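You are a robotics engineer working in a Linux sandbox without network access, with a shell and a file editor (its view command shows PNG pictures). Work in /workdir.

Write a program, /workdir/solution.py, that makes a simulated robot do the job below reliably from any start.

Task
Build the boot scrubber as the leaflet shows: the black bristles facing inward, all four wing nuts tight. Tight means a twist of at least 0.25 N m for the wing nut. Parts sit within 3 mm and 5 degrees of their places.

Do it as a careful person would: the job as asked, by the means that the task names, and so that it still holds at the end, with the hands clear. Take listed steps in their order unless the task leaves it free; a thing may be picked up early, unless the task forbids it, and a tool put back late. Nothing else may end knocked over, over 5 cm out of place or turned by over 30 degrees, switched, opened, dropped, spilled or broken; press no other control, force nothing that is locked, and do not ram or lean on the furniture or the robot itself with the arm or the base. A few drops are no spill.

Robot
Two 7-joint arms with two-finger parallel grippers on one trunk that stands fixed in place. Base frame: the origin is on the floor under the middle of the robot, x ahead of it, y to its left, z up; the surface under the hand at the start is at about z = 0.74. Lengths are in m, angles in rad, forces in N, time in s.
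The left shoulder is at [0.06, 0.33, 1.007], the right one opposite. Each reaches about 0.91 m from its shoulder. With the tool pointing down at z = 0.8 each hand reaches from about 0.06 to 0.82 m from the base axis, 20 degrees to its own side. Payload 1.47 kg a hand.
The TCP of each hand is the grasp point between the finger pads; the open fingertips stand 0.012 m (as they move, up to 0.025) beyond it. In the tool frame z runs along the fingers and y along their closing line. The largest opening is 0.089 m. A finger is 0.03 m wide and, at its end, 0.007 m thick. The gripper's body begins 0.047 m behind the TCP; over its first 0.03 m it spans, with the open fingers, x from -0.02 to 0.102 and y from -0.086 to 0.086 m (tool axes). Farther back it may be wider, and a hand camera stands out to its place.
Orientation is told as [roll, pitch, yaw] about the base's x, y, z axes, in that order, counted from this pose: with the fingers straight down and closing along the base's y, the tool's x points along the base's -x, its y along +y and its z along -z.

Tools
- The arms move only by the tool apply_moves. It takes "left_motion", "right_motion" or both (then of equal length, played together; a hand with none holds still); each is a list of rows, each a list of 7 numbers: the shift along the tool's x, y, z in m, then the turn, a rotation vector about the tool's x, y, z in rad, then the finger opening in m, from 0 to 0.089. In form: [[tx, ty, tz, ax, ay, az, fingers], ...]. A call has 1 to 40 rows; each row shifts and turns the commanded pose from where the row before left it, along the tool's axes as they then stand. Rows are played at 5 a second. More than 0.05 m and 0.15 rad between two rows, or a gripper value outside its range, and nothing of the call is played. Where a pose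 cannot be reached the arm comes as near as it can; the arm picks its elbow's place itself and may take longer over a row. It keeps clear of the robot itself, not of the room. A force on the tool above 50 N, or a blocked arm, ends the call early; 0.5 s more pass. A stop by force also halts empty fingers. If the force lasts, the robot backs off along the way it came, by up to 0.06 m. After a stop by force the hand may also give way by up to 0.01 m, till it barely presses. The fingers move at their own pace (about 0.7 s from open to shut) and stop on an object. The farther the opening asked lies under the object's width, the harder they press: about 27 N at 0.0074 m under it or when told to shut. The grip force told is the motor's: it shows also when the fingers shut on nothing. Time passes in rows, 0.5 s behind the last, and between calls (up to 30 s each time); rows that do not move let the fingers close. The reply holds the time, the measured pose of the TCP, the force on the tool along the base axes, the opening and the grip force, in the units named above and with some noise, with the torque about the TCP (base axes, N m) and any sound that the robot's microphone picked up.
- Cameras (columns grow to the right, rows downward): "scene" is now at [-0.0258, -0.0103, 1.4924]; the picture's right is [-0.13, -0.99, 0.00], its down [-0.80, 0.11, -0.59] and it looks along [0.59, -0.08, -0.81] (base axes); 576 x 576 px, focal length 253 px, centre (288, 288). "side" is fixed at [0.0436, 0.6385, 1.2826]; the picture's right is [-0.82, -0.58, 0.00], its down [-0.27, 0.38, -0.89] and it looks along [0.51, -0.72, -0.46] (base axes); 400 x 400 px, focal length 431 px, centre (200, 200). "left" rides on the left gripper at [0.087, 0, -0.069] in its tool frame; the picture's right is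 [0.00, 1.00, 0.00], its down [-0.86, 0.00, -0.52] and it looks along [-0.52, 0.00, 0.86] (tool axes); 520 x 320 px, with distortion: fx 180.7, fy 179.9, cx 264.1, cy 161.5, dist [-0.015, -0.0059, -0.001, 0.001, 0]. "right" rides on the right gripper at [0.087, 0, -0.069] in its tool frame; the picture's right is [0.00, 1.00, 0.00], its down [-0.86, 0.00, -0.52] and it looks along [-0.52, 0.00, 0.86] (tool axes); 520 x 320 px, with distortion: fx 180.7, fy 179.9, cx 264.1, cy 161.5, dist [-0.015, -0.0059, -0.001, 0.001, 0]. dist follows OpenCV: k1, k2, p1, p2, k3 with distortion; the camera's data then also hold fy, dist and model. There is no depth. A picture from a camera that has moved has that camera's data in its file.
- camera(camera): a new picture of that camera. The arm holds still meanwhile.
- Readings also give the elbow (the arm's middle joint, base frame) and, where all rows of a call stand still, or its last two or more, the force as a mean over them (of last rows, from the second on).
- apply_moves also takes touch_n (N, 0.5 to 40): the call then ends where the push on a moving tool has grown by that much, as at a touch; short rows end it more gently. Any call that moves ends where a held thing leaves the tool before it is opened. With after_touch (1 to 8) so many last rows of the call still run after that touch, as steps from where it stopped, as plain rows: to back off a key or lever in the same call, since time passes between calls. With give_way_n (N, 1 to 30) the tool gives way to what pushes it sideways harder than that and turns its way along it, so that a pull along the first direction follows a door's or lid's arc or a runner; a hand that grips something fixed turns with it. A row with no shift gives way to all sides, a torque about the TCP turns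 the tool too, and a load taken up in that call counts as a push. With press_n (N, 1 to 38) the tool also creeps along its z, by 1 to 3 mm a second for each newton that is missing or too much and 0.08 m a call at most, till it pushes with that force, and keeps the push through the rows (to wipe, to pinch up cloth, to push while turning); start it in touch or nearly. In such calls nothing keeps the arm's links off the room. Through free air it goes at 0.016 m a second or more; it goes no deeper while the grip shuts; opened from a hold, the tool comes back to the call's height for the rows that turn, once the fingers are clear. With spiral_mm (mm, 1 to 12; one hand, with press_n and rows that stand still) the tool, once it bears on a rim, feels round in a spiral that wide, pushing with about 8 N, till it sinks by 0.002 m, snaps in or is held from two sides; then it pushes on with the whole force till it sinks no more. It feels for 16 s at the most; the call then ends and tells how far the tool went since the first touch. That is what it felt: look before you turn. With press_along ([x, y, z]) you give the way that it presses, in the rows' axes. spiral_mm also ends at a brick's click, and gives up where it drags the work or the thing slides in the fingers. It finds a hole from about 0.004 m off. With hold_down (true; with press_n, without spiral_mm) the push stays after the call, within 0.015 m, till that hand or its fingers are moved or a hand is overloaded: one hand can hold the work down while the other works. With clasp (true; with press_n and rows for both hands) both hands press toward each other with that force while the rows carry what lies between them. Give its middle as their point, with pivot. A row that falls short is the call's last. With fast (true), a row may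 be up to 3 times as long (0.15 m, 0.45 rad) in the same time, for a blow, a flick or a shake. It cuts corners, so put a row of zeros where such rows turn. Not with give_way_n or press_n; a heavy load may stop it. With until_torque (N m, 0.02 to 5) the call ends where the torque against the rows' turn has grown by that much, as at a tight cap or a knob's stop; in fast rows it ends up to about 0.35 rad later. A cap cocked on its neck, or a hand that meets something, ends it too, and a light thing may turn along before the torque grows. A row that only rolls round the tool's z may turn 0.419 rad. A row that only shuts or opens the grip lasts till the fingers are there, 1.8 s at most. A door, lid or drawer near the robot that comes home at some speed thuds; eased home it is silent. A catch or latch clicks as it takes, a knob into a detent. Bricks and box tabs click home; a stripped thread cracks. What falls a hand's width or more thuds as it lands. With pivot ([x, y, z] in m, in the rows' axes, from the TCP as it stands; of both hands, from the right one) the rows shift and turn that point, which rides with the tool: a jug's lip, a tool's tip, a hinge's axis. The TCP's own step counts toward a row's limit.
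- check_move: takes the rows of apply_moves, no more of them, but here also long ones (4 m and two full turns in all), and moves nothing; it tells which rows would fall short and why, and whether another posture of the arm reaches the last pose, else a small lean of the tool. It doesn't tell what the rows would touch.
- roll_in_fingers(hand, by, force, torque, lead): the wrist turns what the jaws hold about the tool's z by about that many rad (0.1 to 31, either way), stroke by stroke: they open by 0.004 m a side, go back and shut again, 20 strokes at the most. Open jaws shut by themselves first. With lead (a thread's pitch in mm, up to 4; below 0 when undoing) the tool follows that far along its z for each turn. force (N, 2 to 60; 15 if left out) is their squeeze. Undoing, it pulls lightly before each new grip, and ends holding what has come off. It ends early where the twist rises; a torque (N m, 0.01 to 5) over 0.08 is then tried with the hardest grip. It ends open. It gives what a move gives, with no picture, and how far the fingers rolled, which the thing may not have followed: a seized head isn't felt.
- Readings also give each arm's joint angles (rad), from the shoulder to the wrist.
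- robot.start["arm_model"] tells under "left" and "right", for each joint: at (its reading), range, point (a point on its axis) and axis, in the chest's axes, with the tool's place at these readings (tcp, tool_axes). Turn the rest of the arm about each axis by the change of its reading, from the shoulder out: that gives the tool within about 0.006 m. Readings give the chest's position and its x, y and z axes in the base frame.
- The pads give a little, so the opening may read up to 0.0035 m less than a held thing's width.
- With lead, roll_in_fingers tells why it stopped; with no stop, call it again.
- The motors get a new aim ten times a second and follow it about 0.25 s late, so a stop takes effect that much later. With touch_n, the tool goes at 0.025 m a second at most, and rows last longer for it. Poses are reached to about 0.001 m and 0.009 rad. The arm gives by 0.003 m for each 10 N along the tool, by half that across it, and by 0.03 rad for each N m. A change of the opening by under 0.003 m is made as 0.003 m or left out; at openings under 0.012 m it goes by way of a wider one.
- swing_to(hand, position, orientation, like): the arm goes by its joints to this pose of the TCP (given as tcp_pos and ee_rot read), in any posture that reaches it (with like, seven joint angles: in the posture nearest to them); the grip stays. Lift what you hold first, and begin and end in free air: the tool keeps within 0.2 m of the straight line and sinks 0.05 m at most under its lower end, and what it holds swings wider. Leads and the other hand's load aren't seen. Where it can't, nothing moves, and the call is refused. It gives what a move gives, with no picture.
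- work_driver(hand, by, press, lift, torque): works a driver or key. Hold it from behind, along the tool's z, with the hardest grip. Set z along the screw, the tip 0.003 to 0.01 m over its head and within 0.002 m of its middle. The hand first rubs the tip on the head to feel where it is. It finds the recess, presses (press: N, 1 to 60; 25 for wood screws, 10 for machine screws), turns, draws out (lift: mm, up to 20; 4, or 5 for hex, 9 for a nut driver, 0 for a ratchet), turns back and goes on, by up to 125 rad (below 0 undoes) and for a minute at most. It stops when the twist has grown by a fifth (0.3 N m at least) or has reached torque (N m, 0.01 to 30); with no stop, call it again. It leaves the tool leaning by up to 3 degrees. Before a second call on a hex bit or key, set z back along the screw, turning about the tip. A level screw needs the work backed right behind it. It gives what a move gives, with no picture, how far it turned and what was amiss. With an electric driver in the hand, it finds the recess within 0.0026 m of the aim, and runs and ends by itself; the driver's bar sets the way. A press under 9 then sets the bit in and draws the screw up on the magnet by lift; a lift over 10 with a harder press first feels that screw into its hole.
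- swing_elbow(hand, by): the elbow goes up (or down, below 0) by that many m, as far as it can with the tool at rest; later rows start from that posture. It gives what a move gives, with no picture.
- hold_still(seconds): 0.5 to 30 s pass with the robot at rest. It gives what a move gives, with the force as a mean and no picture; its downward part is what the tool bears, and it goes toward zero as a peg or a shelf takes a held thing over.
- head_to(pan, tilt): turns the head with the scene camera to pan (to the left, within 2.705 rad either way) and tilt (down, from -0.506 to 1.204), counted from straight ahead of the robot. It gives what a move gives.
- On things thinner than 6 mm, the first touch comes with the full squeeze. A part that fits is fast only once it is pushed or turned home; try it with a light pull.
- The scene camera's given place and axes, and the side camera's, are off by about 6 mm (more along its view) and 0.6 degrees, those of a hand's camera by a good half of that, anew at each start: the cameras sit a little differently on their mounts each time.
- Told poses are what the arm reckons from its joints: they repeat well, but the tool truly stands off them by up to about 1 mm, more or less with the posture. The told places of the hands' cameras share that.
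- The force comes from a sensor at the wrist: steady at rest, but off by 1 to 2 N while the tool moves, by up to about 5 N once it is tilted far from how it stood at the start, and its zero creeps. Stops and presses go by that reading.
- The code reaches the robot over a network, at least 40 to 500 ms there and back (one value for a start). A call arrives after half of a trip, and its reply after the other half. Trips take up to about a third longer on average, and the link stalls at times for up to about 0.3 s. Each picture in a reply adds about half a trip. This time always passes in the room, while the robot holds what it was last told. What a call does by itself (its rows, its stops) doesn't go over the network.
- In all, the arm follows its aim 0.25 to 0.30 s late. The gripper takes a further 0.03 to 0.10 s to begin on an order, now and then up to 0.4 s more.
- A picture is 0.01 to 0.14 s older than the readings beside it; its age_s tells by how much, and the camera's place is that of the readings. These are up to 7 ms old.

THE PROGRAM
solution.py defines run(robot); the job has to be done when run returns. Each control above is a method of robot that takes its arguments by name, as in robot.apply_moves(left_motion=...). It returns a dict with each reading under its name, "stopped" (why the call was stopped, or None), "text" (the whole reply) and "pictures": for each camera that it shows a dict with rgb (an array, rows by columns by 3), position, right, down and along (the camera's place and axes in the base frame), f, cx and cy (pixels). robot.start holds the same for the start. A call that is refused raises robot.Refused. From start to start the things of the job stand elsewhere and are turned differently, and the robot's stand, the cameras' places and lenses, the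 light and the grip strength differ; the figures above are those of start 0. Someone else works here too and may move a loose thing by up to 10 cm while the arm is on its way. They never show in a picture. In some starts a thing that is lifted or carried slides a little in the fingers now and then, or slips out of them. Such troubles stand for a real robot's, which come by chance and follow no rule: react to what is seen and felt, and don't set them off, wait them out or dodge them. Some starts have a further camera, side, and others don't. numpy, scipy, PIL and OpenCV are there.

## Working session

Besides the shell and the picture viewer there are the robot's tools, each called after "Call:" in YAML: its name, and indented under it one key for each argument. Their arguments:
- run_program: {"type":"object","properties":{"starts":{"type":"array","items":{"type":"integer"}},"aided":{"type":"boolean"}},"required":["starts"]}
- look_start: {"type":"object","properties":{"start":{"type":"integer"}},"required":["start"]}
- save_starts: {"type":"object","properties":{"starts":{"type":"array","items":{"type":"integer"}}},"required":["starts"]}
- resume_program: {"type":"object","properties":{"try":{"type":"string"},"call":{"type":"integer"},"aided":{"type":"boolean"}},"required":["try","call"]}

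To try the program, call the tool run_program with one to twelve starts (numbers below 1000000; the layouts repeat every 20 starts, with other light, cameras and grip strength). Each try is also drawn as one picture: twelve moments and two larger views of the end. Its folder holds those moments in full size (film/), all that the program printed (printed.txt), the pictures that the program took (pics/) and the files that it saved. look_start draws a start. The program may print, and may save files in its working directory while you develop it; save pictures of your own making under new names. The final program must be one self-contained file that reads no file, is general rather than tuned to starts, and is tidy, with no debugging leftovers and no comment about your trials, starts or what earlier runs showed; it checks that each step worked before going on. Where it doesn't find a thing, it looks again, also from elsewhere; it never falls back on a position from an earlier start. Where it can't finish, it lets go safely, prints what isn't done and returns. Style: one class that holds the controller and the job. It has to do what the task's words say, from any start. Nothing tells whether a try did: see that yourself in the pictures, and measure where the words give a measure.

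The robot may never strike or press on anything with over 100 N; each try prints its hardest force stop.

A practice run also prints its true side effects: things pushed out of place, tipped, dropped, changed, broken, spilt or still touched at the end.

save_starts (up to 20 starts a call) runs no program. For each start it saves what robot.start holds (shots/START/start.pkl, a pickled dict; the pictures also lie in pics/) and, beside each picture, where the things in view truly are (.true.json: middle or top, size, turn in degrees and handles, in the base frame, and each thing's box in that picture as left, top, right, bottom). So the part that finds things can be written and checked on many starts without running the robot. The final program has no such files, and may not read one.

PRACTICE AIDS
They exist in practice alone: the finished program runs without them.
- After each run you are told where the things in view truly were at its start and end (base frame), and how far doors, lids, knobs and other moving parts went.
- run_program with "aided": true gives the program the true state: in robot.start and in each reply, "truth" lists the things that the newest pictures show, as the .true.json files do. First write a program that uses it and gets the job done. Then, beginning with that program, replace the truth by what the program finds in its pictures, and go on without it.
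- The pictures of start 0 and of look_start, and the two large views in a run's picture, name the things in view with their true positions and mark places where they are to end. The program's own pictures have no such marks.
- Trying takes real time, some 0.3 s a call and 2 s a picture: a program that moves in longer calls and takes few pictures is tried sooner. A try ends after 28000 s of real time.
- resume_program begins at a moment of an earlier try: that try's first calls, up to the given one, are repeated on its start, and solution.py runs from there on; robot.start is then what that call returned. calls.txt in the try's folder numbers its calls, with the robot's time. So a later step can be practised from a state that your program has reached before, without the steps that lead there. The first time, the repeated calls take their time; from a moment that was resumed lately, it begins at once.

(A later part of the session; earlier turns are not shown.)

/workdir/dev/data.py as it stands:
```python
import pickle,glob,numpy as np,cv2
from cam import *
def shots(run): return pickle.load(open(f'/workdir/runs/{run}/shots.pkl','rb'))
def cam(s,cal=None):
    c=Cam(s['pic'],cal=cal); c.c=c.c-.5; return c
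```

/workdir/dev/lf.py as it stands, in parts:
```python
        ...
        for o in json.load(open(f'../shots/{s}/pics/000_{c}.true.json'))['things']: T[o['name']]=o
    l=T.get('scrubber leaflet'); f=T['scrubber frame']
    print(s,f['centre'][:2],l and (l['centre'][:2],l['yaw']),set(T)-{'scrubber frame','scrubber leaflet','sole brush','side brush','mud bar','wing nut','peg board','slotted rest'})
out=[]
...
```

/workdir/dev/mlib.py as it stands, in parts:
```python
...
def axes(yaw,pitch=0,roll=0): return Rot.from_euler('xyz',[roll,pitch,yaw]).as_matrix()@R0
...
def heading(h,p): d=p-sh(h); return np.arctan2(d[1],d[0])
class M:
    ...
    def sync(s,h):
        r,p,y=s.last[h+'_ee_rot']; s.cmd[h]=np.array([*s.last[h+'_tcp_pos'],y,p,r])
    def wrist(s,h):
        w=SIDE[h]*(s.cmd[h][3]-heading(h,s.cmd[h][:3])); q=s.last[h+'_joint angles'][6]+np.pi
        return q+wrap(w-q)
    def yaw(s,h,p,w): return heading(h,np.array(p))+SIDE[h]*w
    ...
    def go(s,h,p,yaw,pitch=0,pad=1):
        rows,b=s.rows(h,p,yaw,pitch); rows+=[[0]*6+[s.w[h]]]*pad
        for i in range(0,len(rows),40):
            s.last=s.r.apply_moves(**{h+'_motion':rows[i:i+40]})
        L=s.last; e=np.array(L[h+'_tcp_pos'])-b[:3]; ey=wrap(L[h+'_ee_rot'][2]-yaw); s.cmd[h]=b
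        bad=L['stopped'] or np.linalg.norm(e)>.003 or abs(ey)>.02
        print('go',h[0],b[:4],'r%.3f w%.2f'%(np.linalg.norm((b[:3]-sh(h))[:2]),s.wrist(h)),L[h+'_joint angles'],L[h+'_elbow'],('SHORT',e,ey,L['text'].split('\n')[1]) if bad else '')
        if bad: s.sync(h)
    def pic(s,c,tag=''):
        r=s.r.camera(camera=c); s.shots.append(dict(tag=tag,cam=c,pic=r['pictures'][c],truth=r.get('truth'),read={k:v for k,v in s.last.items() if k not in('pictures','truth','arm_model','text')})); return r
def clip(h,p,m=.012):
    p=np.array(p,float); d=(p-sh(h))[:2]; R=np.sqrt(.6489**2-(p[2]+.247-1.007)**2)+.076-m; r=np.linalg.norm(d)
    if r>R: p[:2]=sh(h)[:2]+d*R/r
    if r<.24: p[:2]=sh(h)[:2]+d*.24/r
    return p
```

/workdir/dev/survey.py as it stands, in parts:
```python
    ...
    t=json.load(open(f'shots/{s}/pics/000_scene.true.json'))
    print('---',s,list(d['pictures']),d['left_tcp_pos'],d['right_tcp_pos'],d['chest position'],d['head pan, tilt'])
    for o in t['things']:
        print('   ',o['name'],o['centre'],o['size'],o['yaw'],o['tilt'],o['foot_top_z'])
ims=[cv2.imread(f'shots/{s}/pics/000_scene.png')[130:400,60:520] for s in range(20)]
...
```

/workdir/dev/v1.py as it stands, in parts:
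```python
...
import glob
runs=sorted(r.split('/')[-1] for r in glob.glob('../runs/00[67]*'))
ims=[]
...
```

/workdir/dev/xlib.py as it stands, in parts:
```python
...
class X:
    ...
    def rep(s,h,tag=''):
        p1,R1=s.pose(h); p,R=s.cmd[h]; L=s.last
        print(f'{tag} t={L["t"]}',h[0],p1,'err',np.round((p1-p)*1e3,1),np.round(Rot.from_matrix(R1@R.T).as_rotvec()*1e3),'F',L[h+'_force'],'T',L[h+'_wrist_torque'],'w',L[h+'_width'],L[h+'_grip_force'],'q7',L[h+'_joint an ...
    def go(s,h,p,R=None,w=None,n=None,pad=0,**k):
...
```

View /workdir/view/a0.png

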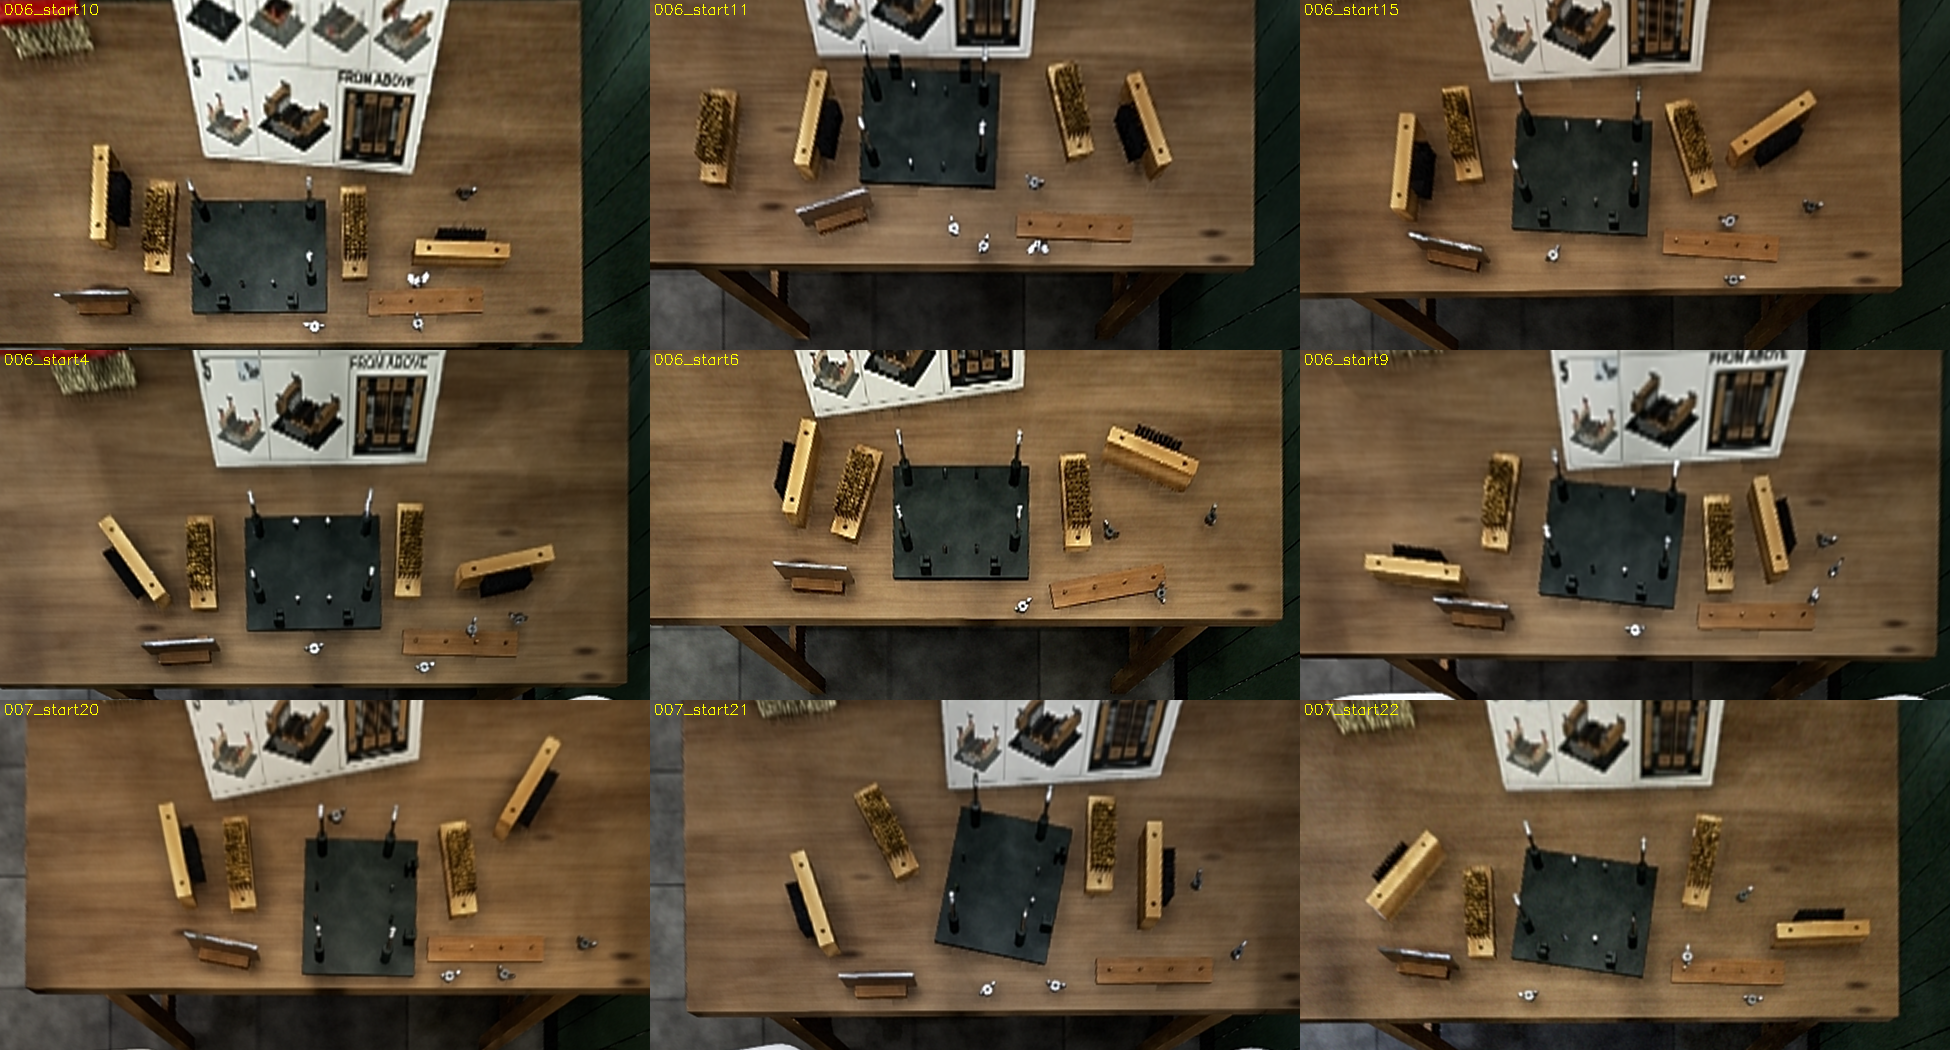

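View /workdir/view/a1.png

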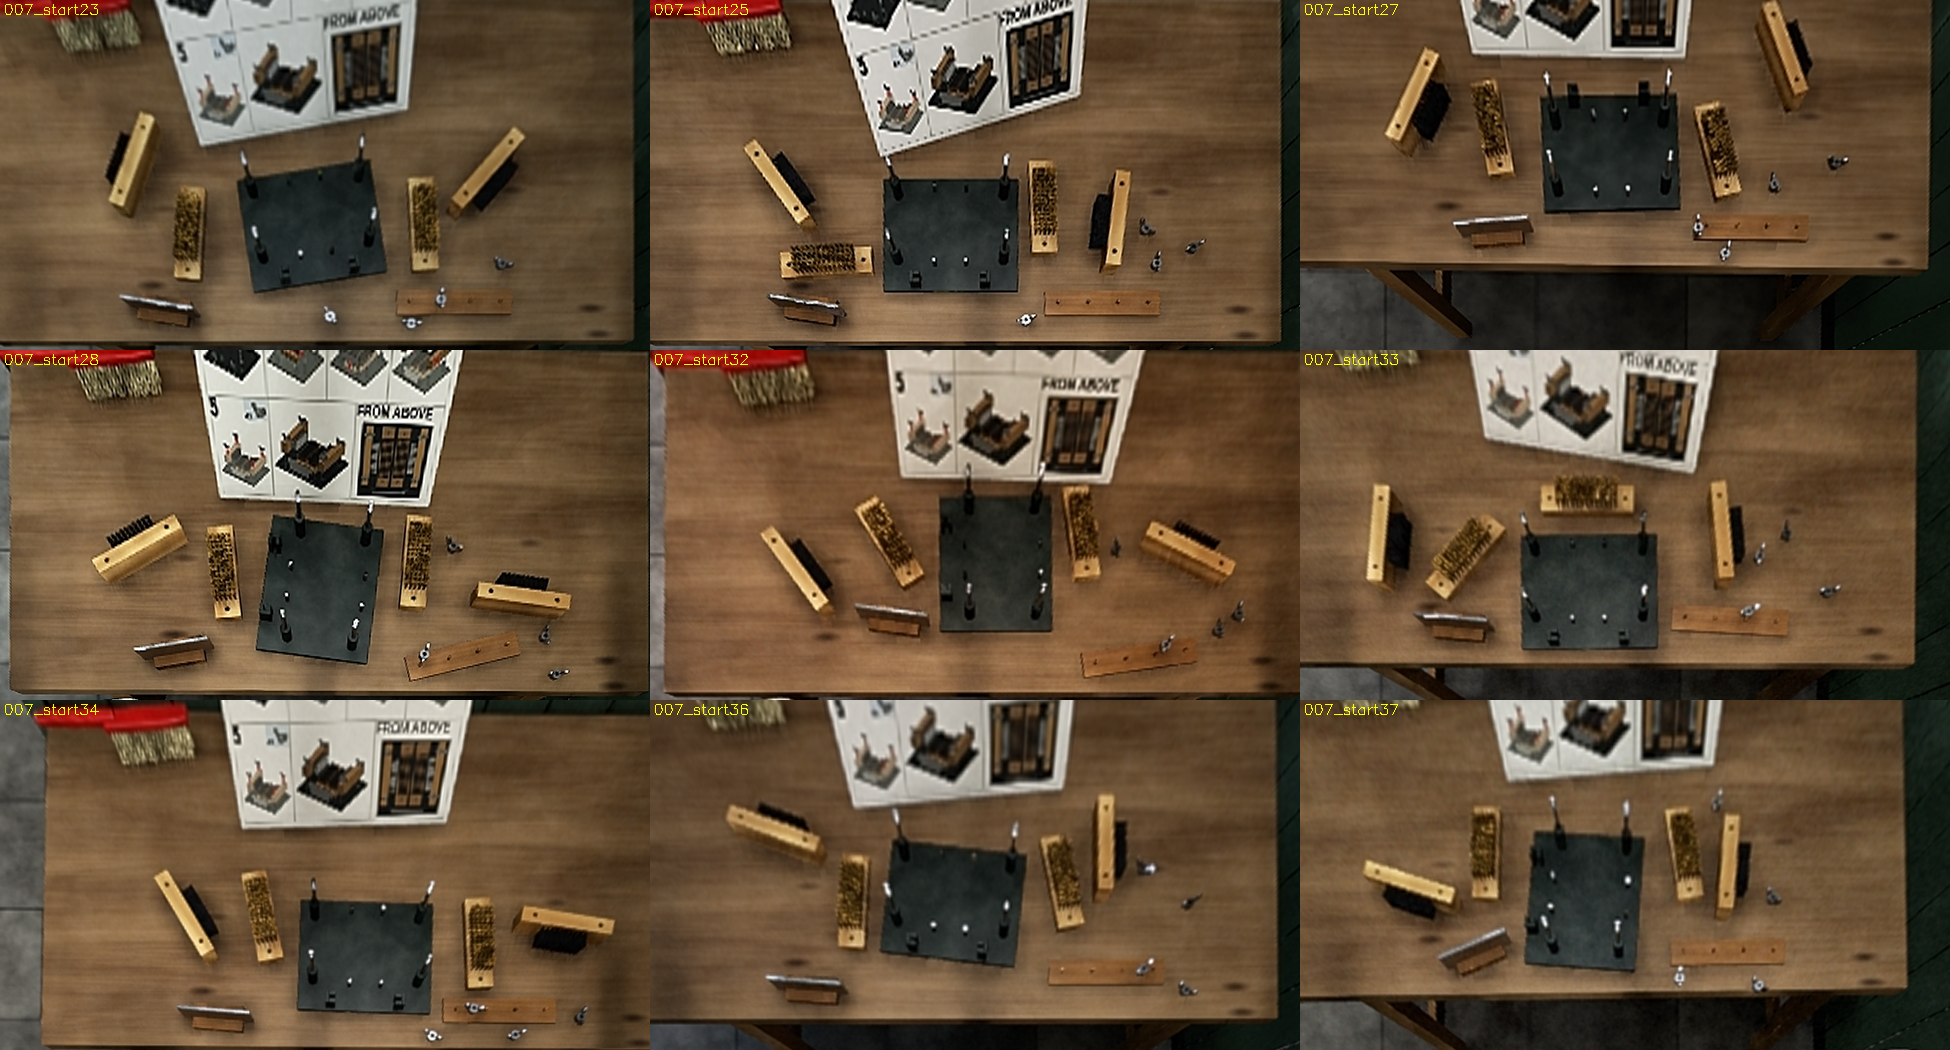

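```bash
cd /workdir/dev; cat > v2.py <<'E'
from data import *
import glob,sys
runs=sorted(r.split('/')[-1] for r in glob.glob('../runs/00[67]*'))
ims=[]
for r in runs[6:9]:
    S=shots(r)
    for t in ('sole brush','side brush','mud bar','cal'):
        s=[s for s in S if s['tag']==t][0]
        o=s['pic']['rgb'][::-1,::-1,::-1].copy(); cv2.putText(o,r+t,(3,14),0,.5,(0,255,255),1); ims.append(o)
M=np.vstack([np.hstack(ims[i*4:i*4+4]) for i in range(3)]); cv2.imwrite(f'../view/a0.png',M)
E
python v2.py
```

```text
(no output)
```

View /workdir/view/a0.png

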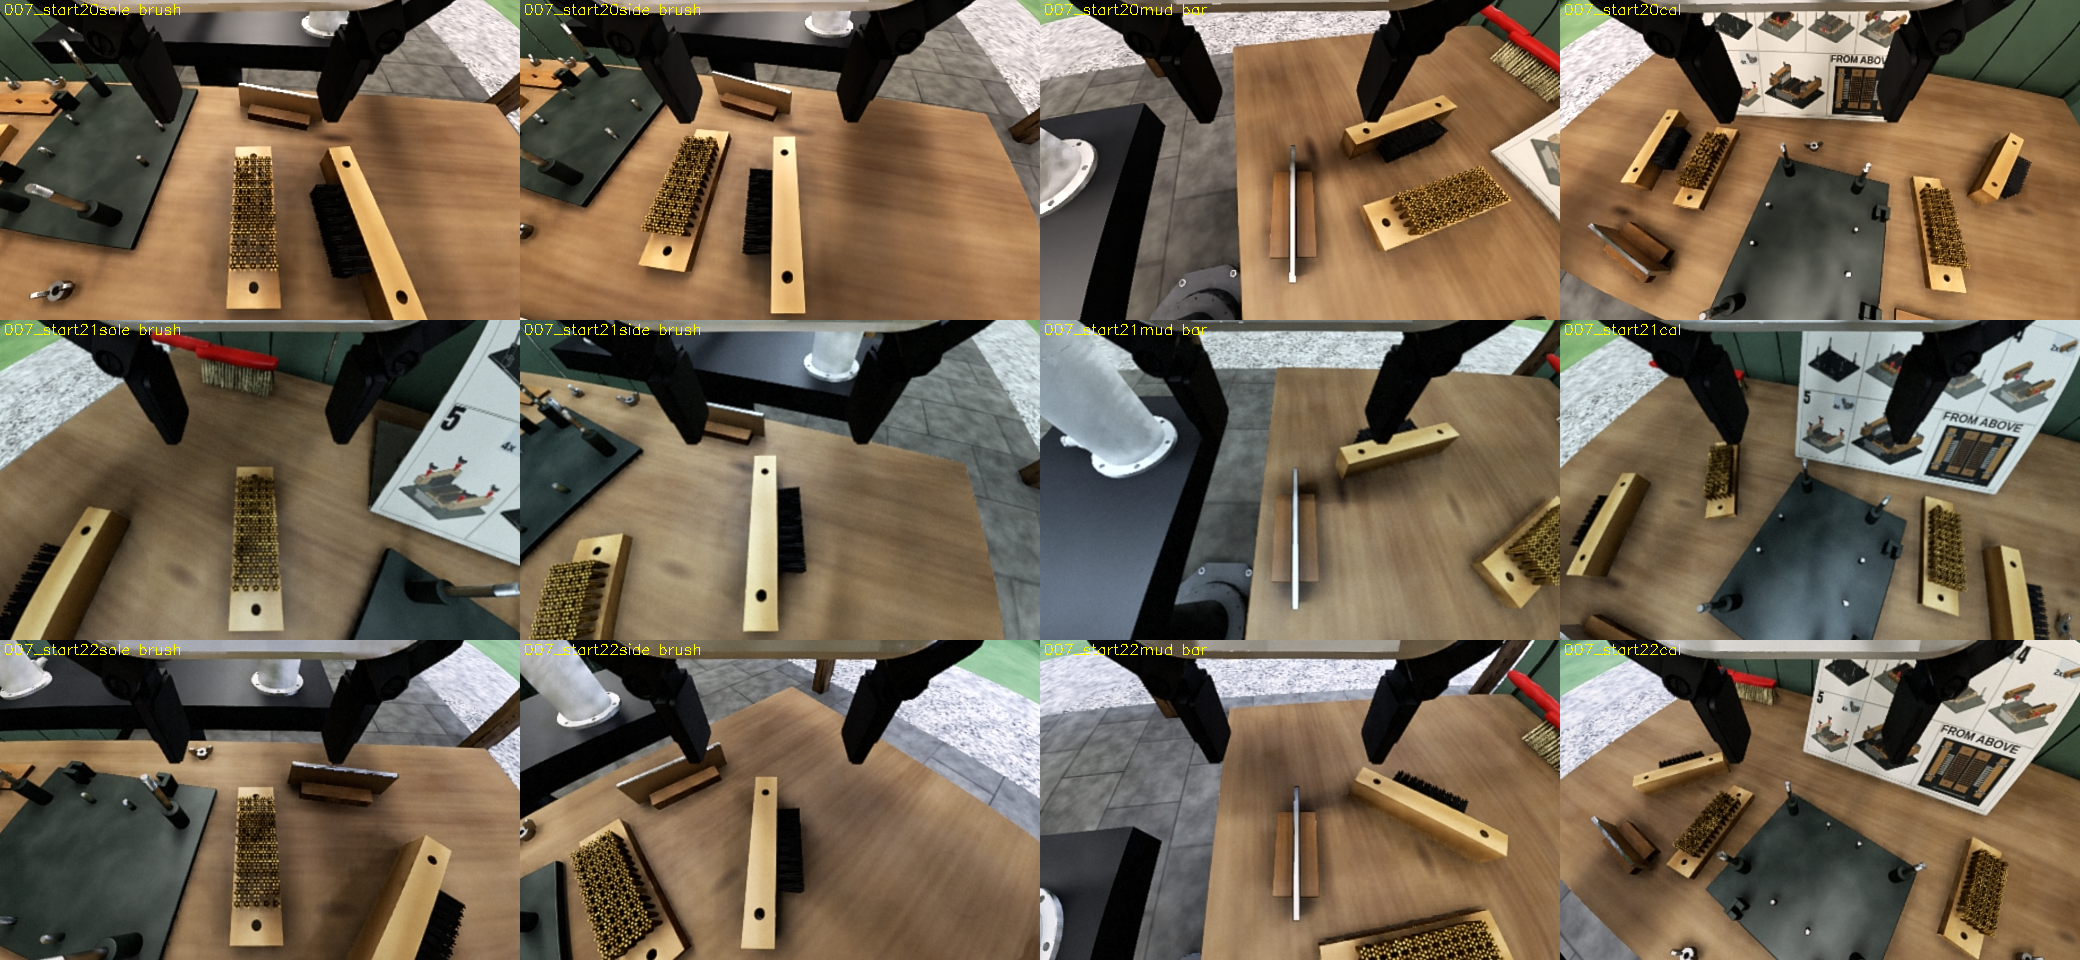

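```bash
cd /workdir; cat > dev/mlib2.py <<'E'
from mlib import *
def Rz(a): c,s=np.cos(a),np.sin(a); return np.array([[c,-s,0],[s,c,0],[0,0,1.]])
def tip(w): s=.035465-(.0889-w)/2; return .012+np.sqrt(.055**2-s*s)-.042039
class M2(M):
    def rep(s,h,tag=''):
        L=s.last; print(f'{tag} t={L["t"]}',h[0],L[h+'_tcp_pos'],L[h+'_ee_rot'],'F',L[h+'_force'],'T',L[h+'_wrist_torque'],'w',L[h+'_width'],L[h+'_grip_force'],'q7',L[h+'_joint angles'][6],L['stopped'] or '',{k:v for k,v in L.items() if 'sound' in k})
    def mv(s,h,rows,tag='',**k):
        s.last=s.r.apply_moves(**{h+'_motion':[[float(v) for v in r] for r in rows]},**k); s.rep(h,tag); return s.last
    def grip(s,h,w):
        s.w[h]=w; s.mv(h,[[0]*6+[w]]*2,'grip')
    def down(s,h,d,step=.005,**k):
        R=axes(*s.cmd[h][3:]); n=int(np.ceil(abs(d)/step)); v=R.T@[0,0,-d/n]
        L=s.mv(h,[[*v,0,0,0,s.w[h]]]*n,'down',**k)
        if L['stopped'] or 'press_n' in k: s.cmd[h][2]=L[h+'_tcp_pos'][2]
        else: s.cmd[h][2]-=d
        return L
    def tr(s,c,tag,names):
        T=s.pic(c,tag)['truth']
        for o in T:
            if any(n in o['name'] for n in names): print('    ',o['name'],o['centre'],o['yaw'],o['tilt'],o['foot_top_z'])
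        return T
E
cat > solution.py <<'E'
import sys; sys.path.insert(0,'/workdir/dev')
from mlib2 import *
def run(robot):
    sys.stdout=open('log.txt','w'); x=M2(robot)
    try: job(x,robot)
    finally: pickle.dump(x.shots,open('shots.pkl','wb')); sys.stdout.flush()
def job(x,robot):
    def park(h):
        p=[.24,.48*SIDE[h],1.05]; x.go(h,p,x.yaw(h,p,.9))
    for h in('left','right') if robot.start['left_tcp_pos'][1]>0 else('right','left'): park(h)
    x.last=robot.head_to(pan=0,tilt=.95)
    T=x.pic('scene','scene')['truth']
    f=[o for o in T if o['name']=='scrubber frame'][0]; fy=np.radians(f['yaw']); F=np.array(f['centre'])+Rz(fy)@[0,.0125,0]
    def W(a,b): return (F+Rz(fy)@[a,b,0])[:2]
    def wv(h,p,y): return (SIDE[h]*(y-heading(h,np.array([*p[:2],0]))))%(2*np.pi)
    def carry(h,o,tgt,tyaws,name,zg,zt,wo,wc,wrel,zh,off=0,tipdown=0):
        c=np.array(o['centre']); oy=np.radians(o['yaw'])+(np.pi/2 if 'brush' in name else 0)
        c=c+Rz(np.radians(o['yaw']))@[off,0,0]
        _,fl,ty=min((abs(wv(h,c,oy+fl)-3)+abs(wv(h,tgt,ty+fl)-3),fl,ty) for fl in(0,np.pi) for ty in tyaws)
        y=oy+fl; ty=ty+fl; x.w[h]=wo
        x.go(h,clip(h,[c[0],c[1],.95]),y); x.go(h,[c[0],c[1],.87],y); x.tr(h,'pre '+name,[name]); x.go(h,[c[0],c[1],zg],y); x.pic(h,'at '+name); x.grip(h,wc); x.tr(h,'grip '+name,[name])
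        x.go(h,[c[0],c[1],zg+.05],y); x.rep(h,'lifted'); x.tr(h,'lift '+name,[name]); x.go(h,clip(h,[c[0],c[1],.93]),y)
        x.go(h,clip(h,[*tgt,.93]),ty); x.go(h,[*tgt,zh],ty,pad=2); x.rep(h,'hover'); x.tr(h,'hover '+name,[name,'frame'])
        x.down(h,zh-zt+.003,touch_n=8); print('  want z',zt); x.tr(h,'seat '+name,[name,'frame']); x.grip(h,wrel); x.go(h,[*tgt,.9],ty); x.tr(h,'done '+name,[name,'frame'])
        x.go(h,clip(h,[*tgt,.95]),ty)
    ends=sorted([-1,1],key=lambda s:-W(s*.1,0)[1]+1e-3*s)
    for o,s,h in zip(sorted([o for o in T if o['name']=='sole brush'],key=lambda o:-o['centre'][1]),ends,SIDE):
        zg=.749+tip(.05); carry(h,o,W(s*.031,0),[fy+np.pi/2,fy-np.pi/2],'sole brush',zg,zg+.01,.075,.03,.056,zg+.035); park(h)
    o=[o for o in T if o['name']=='mud bar'][0]; zg=.772+tip(.006)
    carry('left',o,W(0,-.1105),[fy,fy+np.pi],'mud bar',zg,zg+.006,.04,0,.03,zg+.04)
    for o,s,h in zip(sorted([o for o in T if o['name']=='side brush'],key=lambda o:-o['centre'][1]),ends,SIDE):
        zg=.755+tip(.056); carry(h,o,W(s*.090,0),[fy+np.pi/2+(np.pi if s>0 else 0)],'side brush',zg,zg+.05,.085,0,.075,zg+.115); park(h)
    x.tr('scene','scene2',['brush','bar','frame'])
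E
```

```text
(no output)
```

Call:
run_program:
  starts: [4,2]
  aided: true

```text
start 4: the program ran to its end; ended at 150 s after 104 calls; force stops 0; side effects: none; picture: runs/008_start4/film.png
truly, at the start (base frame, m): scrubber frame middle [0.442, 0.019, 0.794], turned -89.0 degrees; sole brush middle [0.458, 0.239, 0.761], turned -88.0 degrees; side brush middle [0.445, 0.377, 0.76], turned 126.0 degrees; sole brush middle [0.481, -0.171, 0.761], turned -92.0 degrees; side brush middle [0.429, -0.357, 0.76], turned -168.0 degrees; mud bar middle [0.287, 0.277, 0.766], turned -87.0 degrees; wing nut middle [0.325, -0.296, 0.759], turned 173.0 degrees; wing nut middle [0.291, 0.018, 0.751], turned -78.0 degrees; wing nut middle [0.253, -0.203, 0.751], turned -78.0 degrees; wing nut middle [0.353, -0.393, 0.748], turned 77.0 degrees; slotted rest middle [0.287, 0.277, 0.748], turned -87.0 degrees; peg board middle [0.303, -0.276, 0.748], turned -92.0 degrees
truly, at the end (base frame, m): scrubber frame middle [0.442, 0.019, 0.794], turned -89.0 degrees; sole brush middle [0.454, 0.051, 0.773], turned -89.0 degrees; side brush middle [0.453, 0.11, 0.812], turned -89.0 degrees; sole brush middle [0.456, -0.011, 0.773], turned -89.0 degrees; side brush middle [0.456, -0.071, 0.812], turned 91.0 degrees; mud bar middle [0.286, 0.275, 0.766], turned -87.0 degrees; wing nut middle [0.325, -0.296, 0.759], turned 173.0 degrees; wing nut middle [0.291, 0.018, 0.751], turned -78.0 degrees; wing nut middle [0.253, -0.203, 0.751], turned -78.0 degrees; wing nut middle [0.353, -0.393, 0.748], turned 77.0 degrees; slotted rest middle [0.285, 0.277, 0.748], turned -87.0 degrees; peg board middle [0.303, -0.276, 0.748], turned -92.0 degrees

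start 2: the program ran to its end; ended at 176 s after 104 calls; force stops 0; side effects: none; picture: runs/008_start2/film.png
truly, at the start (base frame, m): scrubber frame middle [0.483, 0.077, 0.794], turned -98.0 degrees; sole brush middle [0.481, 0.286, 0.761], turned -89.0 degrees; side brush middle [0.554, 0.439, 0.76], turned 49.0 degrees; sole brush middle [0.581, -0.16, 0.761], turned 80.0 degrees; side brush middle [0.443, -0.392, 0.76], turned 2.0 degrees; mud bar middle [0.381, 0.401, 0.766], turned -97.0 degrees; wing nut middle [0.517, -0.245, 0.751], turned -62.0 degrees; wing nut middle [0.315, 0.19, 0.751], turned -80.0 degrees; wing nut middle [0.305, -0.263, 0.751], turned -96.0 degrees; wing nut middle [0.388, -0.13, 0.759], turned -176.0 degrees; peg board middle [0.365, -0.214, 0.748], turned -92.0 degrees; slotted rest middle [0.381, 0.401, 0.748], turned -97.0 degrees
truly, at the end (base frame, m): scrubber frame middle [0.483, 0.077, 0.794], turned -98.0 degrees; sole brush middle [0.5, 0.105, 0.773], turned -98.0 degrees; side brush middle [0.508, 0.165, 0.812], turned -98.0 degrees; sole brush middle [0.508, 0.008, 0.773], turned 83.0 degrees; side brush middle [0.482, -0.014, 0.851], turned 82.0 degrees; mud bar middle [0.386, 0.091, 0.774], turned 82.0 degrees; wing nut middle [0.517, -0.245, 0.751], turned -62.0 degrees; wing nut middle [0.315, 0.19, 0.751], turned -80.0 degrees; wing nut middle [0.305, -0.263, 0.751], turned -96.0 degrees; wing nut middle [0.388, -0.13, 0.759], turned -176.0 degrees; slotted rest middle [0.379, 0.402, 0.748], turned -97.0 degrees; peg board middle [0.365, -0.214, 0.748], turned -92.0 degrees
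```

```bash
cd /workdir; grep -v '^go' runs/008_start4/log.txt | cut -c1-210; grep SHORT runs/008_start*/log.txt | cut -c1-400
```

```text
     sole brush [0.458, 0.239, 0.761] -88.0 0 [0.74, 0.782]
     sole brush [0.481, -0.171, 0.761] -92.0 0 [0.74, 0.782]
grip t=18.3 l [0.4578, 0.2389, 0.7725] [0.0, 0.003, -3.103] F [-0.2, 0.2, -0.1] T [-0.06, -0.12, -0.01] w 0.05 22.1 q7 0.365  {}
     sole brush [0.458, 0.239, 0.761] -88.0 0 [0.74, 0.782]
     sole brush [0.481, -0.171, 0.761] -92.0 0 [0.74, 0.782]
lifted t=19.8 l [0.4585, 0.2393, 0.823] [0.0, 0.003, -3.103] F [0.2, 0.3, -1.6] T [-0.04, 0.02, -0.01] w 0.05 22.2 q7 0.286  {}
     sole brush [0.459, 0.239, 0.811] -88.0 0 [0.79, 0.832]
     sole brush [0.481, -0.171, 0.761] -92.0 0 [0.74, 0.782]
hover t=25.2 l [0.4538, 0.0504, 0.807] [0.004, 0.0, -3.124] F [0.0, 0.3, -1.4] T [-0.05, -0.01, -0.02] w 0.05 21.7 q7 0.827  {}
     scrubber frame [0.442, 0.019, 0.794] -89.0 0 [0.74, 0.848]
     sole brush [0.455, 0.051, 0.795] -89.0 0 [0.774, 0.817]
     sole brush [0.481, -0.171, 0.761] -92.0 0 [0.74, 0.782]
down t=27.3 l [0.4542, 0.0508, 0.7842] [0.002, -0.002, -3.124] F [-0.3, 0.2, -0.1] T [0.02, -0.09, 0.0] w 0.05 22.0 q7 0.859 stopped in row 6 (left hand): the force on the tool changed by as much as was asked; 
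  want z 0.7815777252401743
     scrubber frame [0.442, 0.019, 0.794] -89.0 0 [0.74, 0.848]
     sole brush [0.455, 0.051, 0.773] -89.0 0 [0.752, 0.794]
     sole brush [0.481, -0.171, 0.761] -92.0 0 [0.74, 0.782]
grip t=28.6 l [0.4541, 0.0508, 0.7841] [0.004, 0.0, -3.124] F [-0.2, 0.3, 0.1] T [-0.05, -0.02, -0.01] w 0.0558 0.1 q7 0.859  {}
     scrubber frame [0.442, 0.019, 0.794] -89.0 0 [0.74, 0.848]
     sole brush [0.455, 0.051, 0.773] -89.0 0 [0.752, 0.794]
     sole brush [0.481, -0.171, 0.761] -92.0 0 [0.74, 0.782]
     sole brush [0.455, 0.051, 0.773] -89.0 0 [0.752, 0.794]
     sole brush [0.481, -0.171, 0.761] -92.0 0 [0.74, 0.782]
grip t=49.4 r [0.4801, -0.1703, 0.7707] [-0.004, -0.004, 3.105] F [0.0, 0.1, 0.0] T [-0.03, 0.07, 0.03] w 0.05 21.7 q7 0.354  {}
     sole brush [0.455, 0.051, 0.773] -89.0 0 [0.752, 0.794]
     sole brush [0.481, -0.17, 0.761] -92.0 0 [0.74, 0.782]
lifted t=50.8 r [0.4802, -0.1703, 0.8216] [-0.002, -0.004, 3.107] F [0.1, 0.6, -1.3] T [-0.1, 0.02, 0.0] w 0.05 21.2 q7 0.374  {}
     sole brush [0.455, 0.051, 0.773] -89.0 0 [0.752, 0.794]
     sole brush [0.481, -0.171, 0.812] -92.0 0 [0.791, 0.833]
hover t=56.0 r [0.4538, -0.0112, 0.8057] [-0.003, -0.004, -3.128] F [0.1, 0.4, -1.4] T [-0.06, 0.03, 0.0] w 0.05 21.9 q7 0.658  {}
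     scrubber frame [0.442, 0.019, 0.794] -89.0 0 [0.74, 0.848]
     sole brush [0.455, 0.051, 0.773] -89.0 0 [0.752, 0.794]
     sole brush [0.455, -0.011, 0.796] -89.0 0 [0.775, 0.817]
down t=58.1 r [0.4548, -0.0111, 0.7845] [-0.009, -0.002, -3.126] F [-0.6, -0.7, 0.8] T [0.02, 0.0, 0.02] w 0.05 21.8 q7 0.651 stopped in row 6 (right hand): the force on the tool changed by as much as was asked
  want z 0.7815777252401743
     scrubber frame [0.442, 0.019, 0.794] -89.0 0 [0.74, 0.848]
     sole brush [0.455, 0.051, 0.773] -89.0 0 [0.752, 0.794]
     sole brush [0.456, -0.011, 0.775] -89.0 0 [0.754, 0.796]
grip t=59.4 r [0.4551, -0.0123, 0.7845] [0.0, -0.004, -3.128] F [-0.5, -2.8, 0.9] T [0.0, -0.05, -0.01] w 0.0547 0.0 q7 0.658  {}
     scrubber frame [0.442, 0.019, 0.794] -89.0 0 [0.74, 0.848]
     sole brush [0.454, 0.051, 0.773] -89.0 0 [0.752, 0.794]
     sole brush [0.456, -0.011, 0.773] -89.0 0 [0.752, 0.794]
     mud bar [0.287, 0.277, 0.766] -87.0 0 [0.744, 0.789]
grip t=77.4 l [0.287, 0.2764, 0.7966] [0.002, -0.002, 1.623] F [0.9, 0.0, 0.2] T [-0.01, -0.08, -0.01] w 0.0061 21.8 q7 -1.264  {}
     mud bar [0.287, 0.277, 0.767] -87.0 0 [0.744, 0.789]
lifted t=78.7 l [0.2871, 0.2765, 0.8468] [0.002, -0.002, 1.623] F [0.0, 0.3, 0.2] T [-0.05, -0.01, -0.02] w 0.0 18.5 q7 -1.264 stopped in row 3 (left hand): the held thing left the tool; the commanded pose is n
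     mud bar [0.286, 0.275, 0.767] -87.0 0 [0.744, 0.789]
hover t=84.7 l [0.3443, 0.0172, 0.8365] [0.002, 0.002, 1.592] F [-0.2, 0.2, 0.2] T [-0.03, -0.03, -0.01] w 0.0 17.8 q7 -0.696  {}
     scrubber frame [0.442, 0.019, 0.794] -89.0 0 [0.74, 0.848]
     mud bar [0.286, 0.275, 0.766] -87.0 0 [0.744, 0.789]
down t=87.1 l [0.344, 0.0175, 0.7994] [0.002, 0.0, 1.592] F [-0.2, 0.2, 0.3] T [-0.04, -0.02, -0.01] w 0.0 18.1 q7 -0.651  {}
  want z 0.8026343918373463
     scrubber frame [0.442, 0.019, 0.794] -89.0 0 [0.74, 0.848]
     mud bar [0.286, 0.275, 0.766] -87.0 0 [0.744, 0.789]
grip t=88.6 l [0.3441, 0.0174, 0.7996] [0.002, 0.0, 1.592] F [-0.2, 0.4, 0.3] T [-0.05, -0.02, -0.02] w 0.0299 0.1 q7 -0.651  {}
     scrubber frame [0.442, 0.019, 0.794] -89.0 0 [0.74, 0.848]
     mud bar [0.286, 0.275, 0.766] -87.0 0 [0.744, 0.789]
     side brush [0.445, 0.377, 0.76] 126.0 0 [0.74, 0.78]
     side brush [0.429, -0.357, 0.76] -168.0 0 [0.74, 0.78]
grip t=100.1 l [0.4455, 0.3768, 0.7767] [-0.002, -0.002, -2.513] F [0.1, 0.0, 0.3] T [-0.06, 0.08, -0.01] w 0.0561 21.6 q7 0.52  {}
     side brush [0.445, 0.377, 0.76] 126.0 0 [0.74, 0.78]
     side brush [0.429, -0.357, 0.76] -168.0 0 [0.74, 0.78]
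lifted t=101.5 l [0.4457, 0.3768, 0.8272] [-0.003, -0.002, -2.513] F [-0.1, 0.2, -1.5] T [-0.01, -0.01, -0.02] w 0.0561 21.7 q7 0.508  {}
     side brush [0.445, 0.377, 0.811] 126.0 0 [0.791, 0.831]
     side brush [0.429, -0.357, 0.76] -168.0 0 [0.74, 0.78]
hover t=110.7 l [0.4527, 0.1092, 0.8918] [0.002, 0.004, 0.019] F [-0.4, 0.2, -1.3] T [-0.03, -0.05, -0.02] w 0.0561 21.2 q7 -2.608  {}
     scrubber frame [0.442, 0.019, 0.794] -89.0 0 [0.74, 0.848]
     side brush [0.453, 0.11, 0.869] -89.0 0 [0.848, 0.89]
     side brush [0.429, -0.357, 0.76] -168.0 0 [0.74, 0.78]
down t=112.8 l [0.4535, 0.1095, 0.869] [0.002, 0.003, 0.018] F [0.4, 0.4, -2.0] T [-0.05, -0.07, -0.03] w 0.0561 21.6 q7 -2.602 stopped in row 7 (left hand): the force on the tool changed by as much as was aske
  want z 0.8265694273641429
     scrubber frame [0.442, 0.019, 0.794] -89.0 0 [0.74, 0.848]
     side brush [0.453, 0.11, 0.847] -89.0 3 [0.821, 0.872]
     side brush [0.429, -0.357, 0.76] -168.0 0 [0.74, 0.78]
grip t=114.4 l [0.4536, 0.1095, 0.8694] [0.002, 0.003, 0.018] F [-0.3, 0.3, 0.3] T [-0.04, -0.06, -0.01] w 0.0745 0.0 q7 -2.602  {}
     scrubber frame [0.442, 0.019, 0.794] -89.0 0 [0.74, 0.848]
     side brush [0.453, 0.11, 0.812] -89.0 0 [0.792, 0.832]
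     side brush [0.429, -0.357, 0.76] -168.0 0 [0.74, 0.78]
     side brush [0.453, 0.11, 0.812] -89.0 0 [0.792, 0.832]
     side brush [0.429, -0.357, 0.76] -168.0 0 [0.74, 0.78]
grip t=127.3 r [0.4292, -0.3566, 0.7763] [-0.002, 0.0, -1.353] F [0.1, 0.7, -0.1] T [-0.19, 0.0, 0.0] w 0.0561 21.9 q7 -1.368  {}
     side brush [0.453, 0.11, 0.812] -89.0 0 [0.792, 0.832]
     side brush [0.429, -0.357, 0.76] -167.0 0 [0.74, 0.78]
lifted t=128.7 r [0.429, -0.3566, 0.8268] [-0.002, 0.002, -1.353] F [-0.6, 0.5, -1.6] T [-0.07, -0.08, 0.01] w 0.0561 21.9 q7 -1.429  {}
     side brush [0.453, 0.11, 0.812] -89.0 0 [0.792, 0.832]
     side brush [0.429, -0.357, 0.81] -168.0 0 [0.79, 0.83]
hover t=136.9 r [0.454, -0.0703, 0.8923] [-0.002, -0.002, -3.115] F [-0.1, 0.4, -1.3] T [-0.06, 0.0, 0.01] w 0.0561 21.6 q7 0.494  {}
     scrubber frame [0.442, 0.019, 0.794] -89.0 0 [0.74, 0.848]
     side brush [0.453, 0.11, 0.812] -89.0 0 [0.792, 0.832]
     side brush [0.453, -0.07, 0.876] 91.0 0 [0.856, 0.896]
down t=138.7 r [0.4548, -0.0699, 0.8754] [0.0, 0.005, -3.117] F [1.1, 0.6, -2.3] T [-0.05, -0.09, -0.05] w 0.0561 22.3 q7 0.473 stopped in row 6 (right hand): the force on the tool changed by as much as was ask
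  want z 0.8265694273641429
     scrubber frame [0.442, 0.019, 0.794] -89.0 0 [0.74, 0.848]
     side brush [0.453, 0.11, 0.812] -89.0 0 [0.792, 0.832]
     side brush [0.454, -0.07, 0.86] 91.0 7 [0.829, 0.891]
grip t=140.1 r [0.4548, -0.0699, 0.8755] [0.0, 0.003, -3.117] F [0.0, 0.4, 0.2] T [-0.05, 0.01, 0.01] w 0.0745 0.0 q7 0.471  {}
     scrubber frame [0.442, 0.019, 0.794] -89.0 0 [0.74, 0.848]
     side brush [0.453, 0.11, 0.812] -89.0 0 [0.792, 0.832]
     side brush [0.456, -0.071, 0.812] 91.0 1 [0.792, 0.832]
     scrubber frame [0.442, 0.019, 0.794] -89.0 0 [0.74, 0.848]
     sole brush [0.454, 0.051, 0.773] -89.0 0 [0.752, 0.794]
     side brush [0.453, 0.11, 0.812] -89.0 0 [0.792, 0.832]
     sole brush [0.456, -0.011, 0.773] -89.0 0 [0.752, 0.794]
     side brush [0.456, -0.071, 0.812] 91.0 1 [0.792, 0.832]
     mud bar [0.286, 0.275, 0.766] -87.0 0 [0.744, 0.789]
runs/008_start2/log.txt:go r [ 0.4911  0.0446  0.93   -3.2812] r0.571 w4.00 [0.716, 0.367, 0.003, 1.677, -0.007, 1.098, 0.862] [0.176, -0.229, 1.262] ('SHORT', array([-0.0016,  0.0003, -0.0024]), np.float64(3.3686569754109996e-05), 'left_tcp_pos: [0.2398, 0.4801, 1.0501]')
runs/008_start2/log.txt:go r [ 0.4911  0.0446  0.8066 -3.2812] r0.571 w4.00 [0.709, 0.518, 0.009, 1.782, -0.01, 0.841, 0.864] [0.205, -0.2059, 1.2359] ('SHORT', array([0.002 , 0.0013, 0.0117]), np.float64(3.3686569754109996e-05), 'left_tcp_pos: [0.2395, 0.4799, 1.0503]')
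runs/008_start2/log.txt:go r [ 0.24   -0.48    1.05   -1.5947] r0.234 w0.90 [0.459, -1.21, -0.6, 2.442, -0.571, 1.799, -1.47] [-0.159, -0.4709, 1.1511] ('SHORT', array([-0.0019, -0.0026, -0.0046]), np.float64(-0.0002617238032964764), 'left_tcp_pos: [0.2399, 0.48, 1.0501]')
runs/008_start4/log.txt:go l [0.287  0.277  0.8466 1.6232] r0.233 w1.85 [0.26, -0.7, -0.035, 3.002, -0.031, 0.843, -1.264] [-0.083, 0.3702, 1.265] ('SHORT', array([ 0.0001, -0.0005,  0.0002]), np.float64(-0.00015620435472651906), 'left_tcp_pos: [0.2871, 0.2765, 0.8468]')
runs/008_start4/log.txt:go r [ 0.429  -0.357   0.87   -1.3614] r0.370 w1.29 [1.166, -0.518, -1.215, 2.513, -0.618, 0.932, -1.368] [0.0539, -0.468, 1.2711] ('SHORT', array([-0.0023,  0.0001, -0.002 ]), np.float64(-0.009643183444422831), 'left_tcp_pos: [0.2402, 0.4805, 1.0504]')
runs/008_start4/log.txt:go r [ 0.24   -0.48    1.05   -1.5947] r0.234 w0.90 [0.867, -1.461, -0.627, 2.382, -0.723, 2.061, -1.159] [-0.1021, -0.568, 1.081] ('SHORT', array([ 0.0018, -0.0021, -0.0018]), np.float64(0.0027382761967031932), 'left_tcp_pos: [0.2405, 0.4803, 1.0503]')
```

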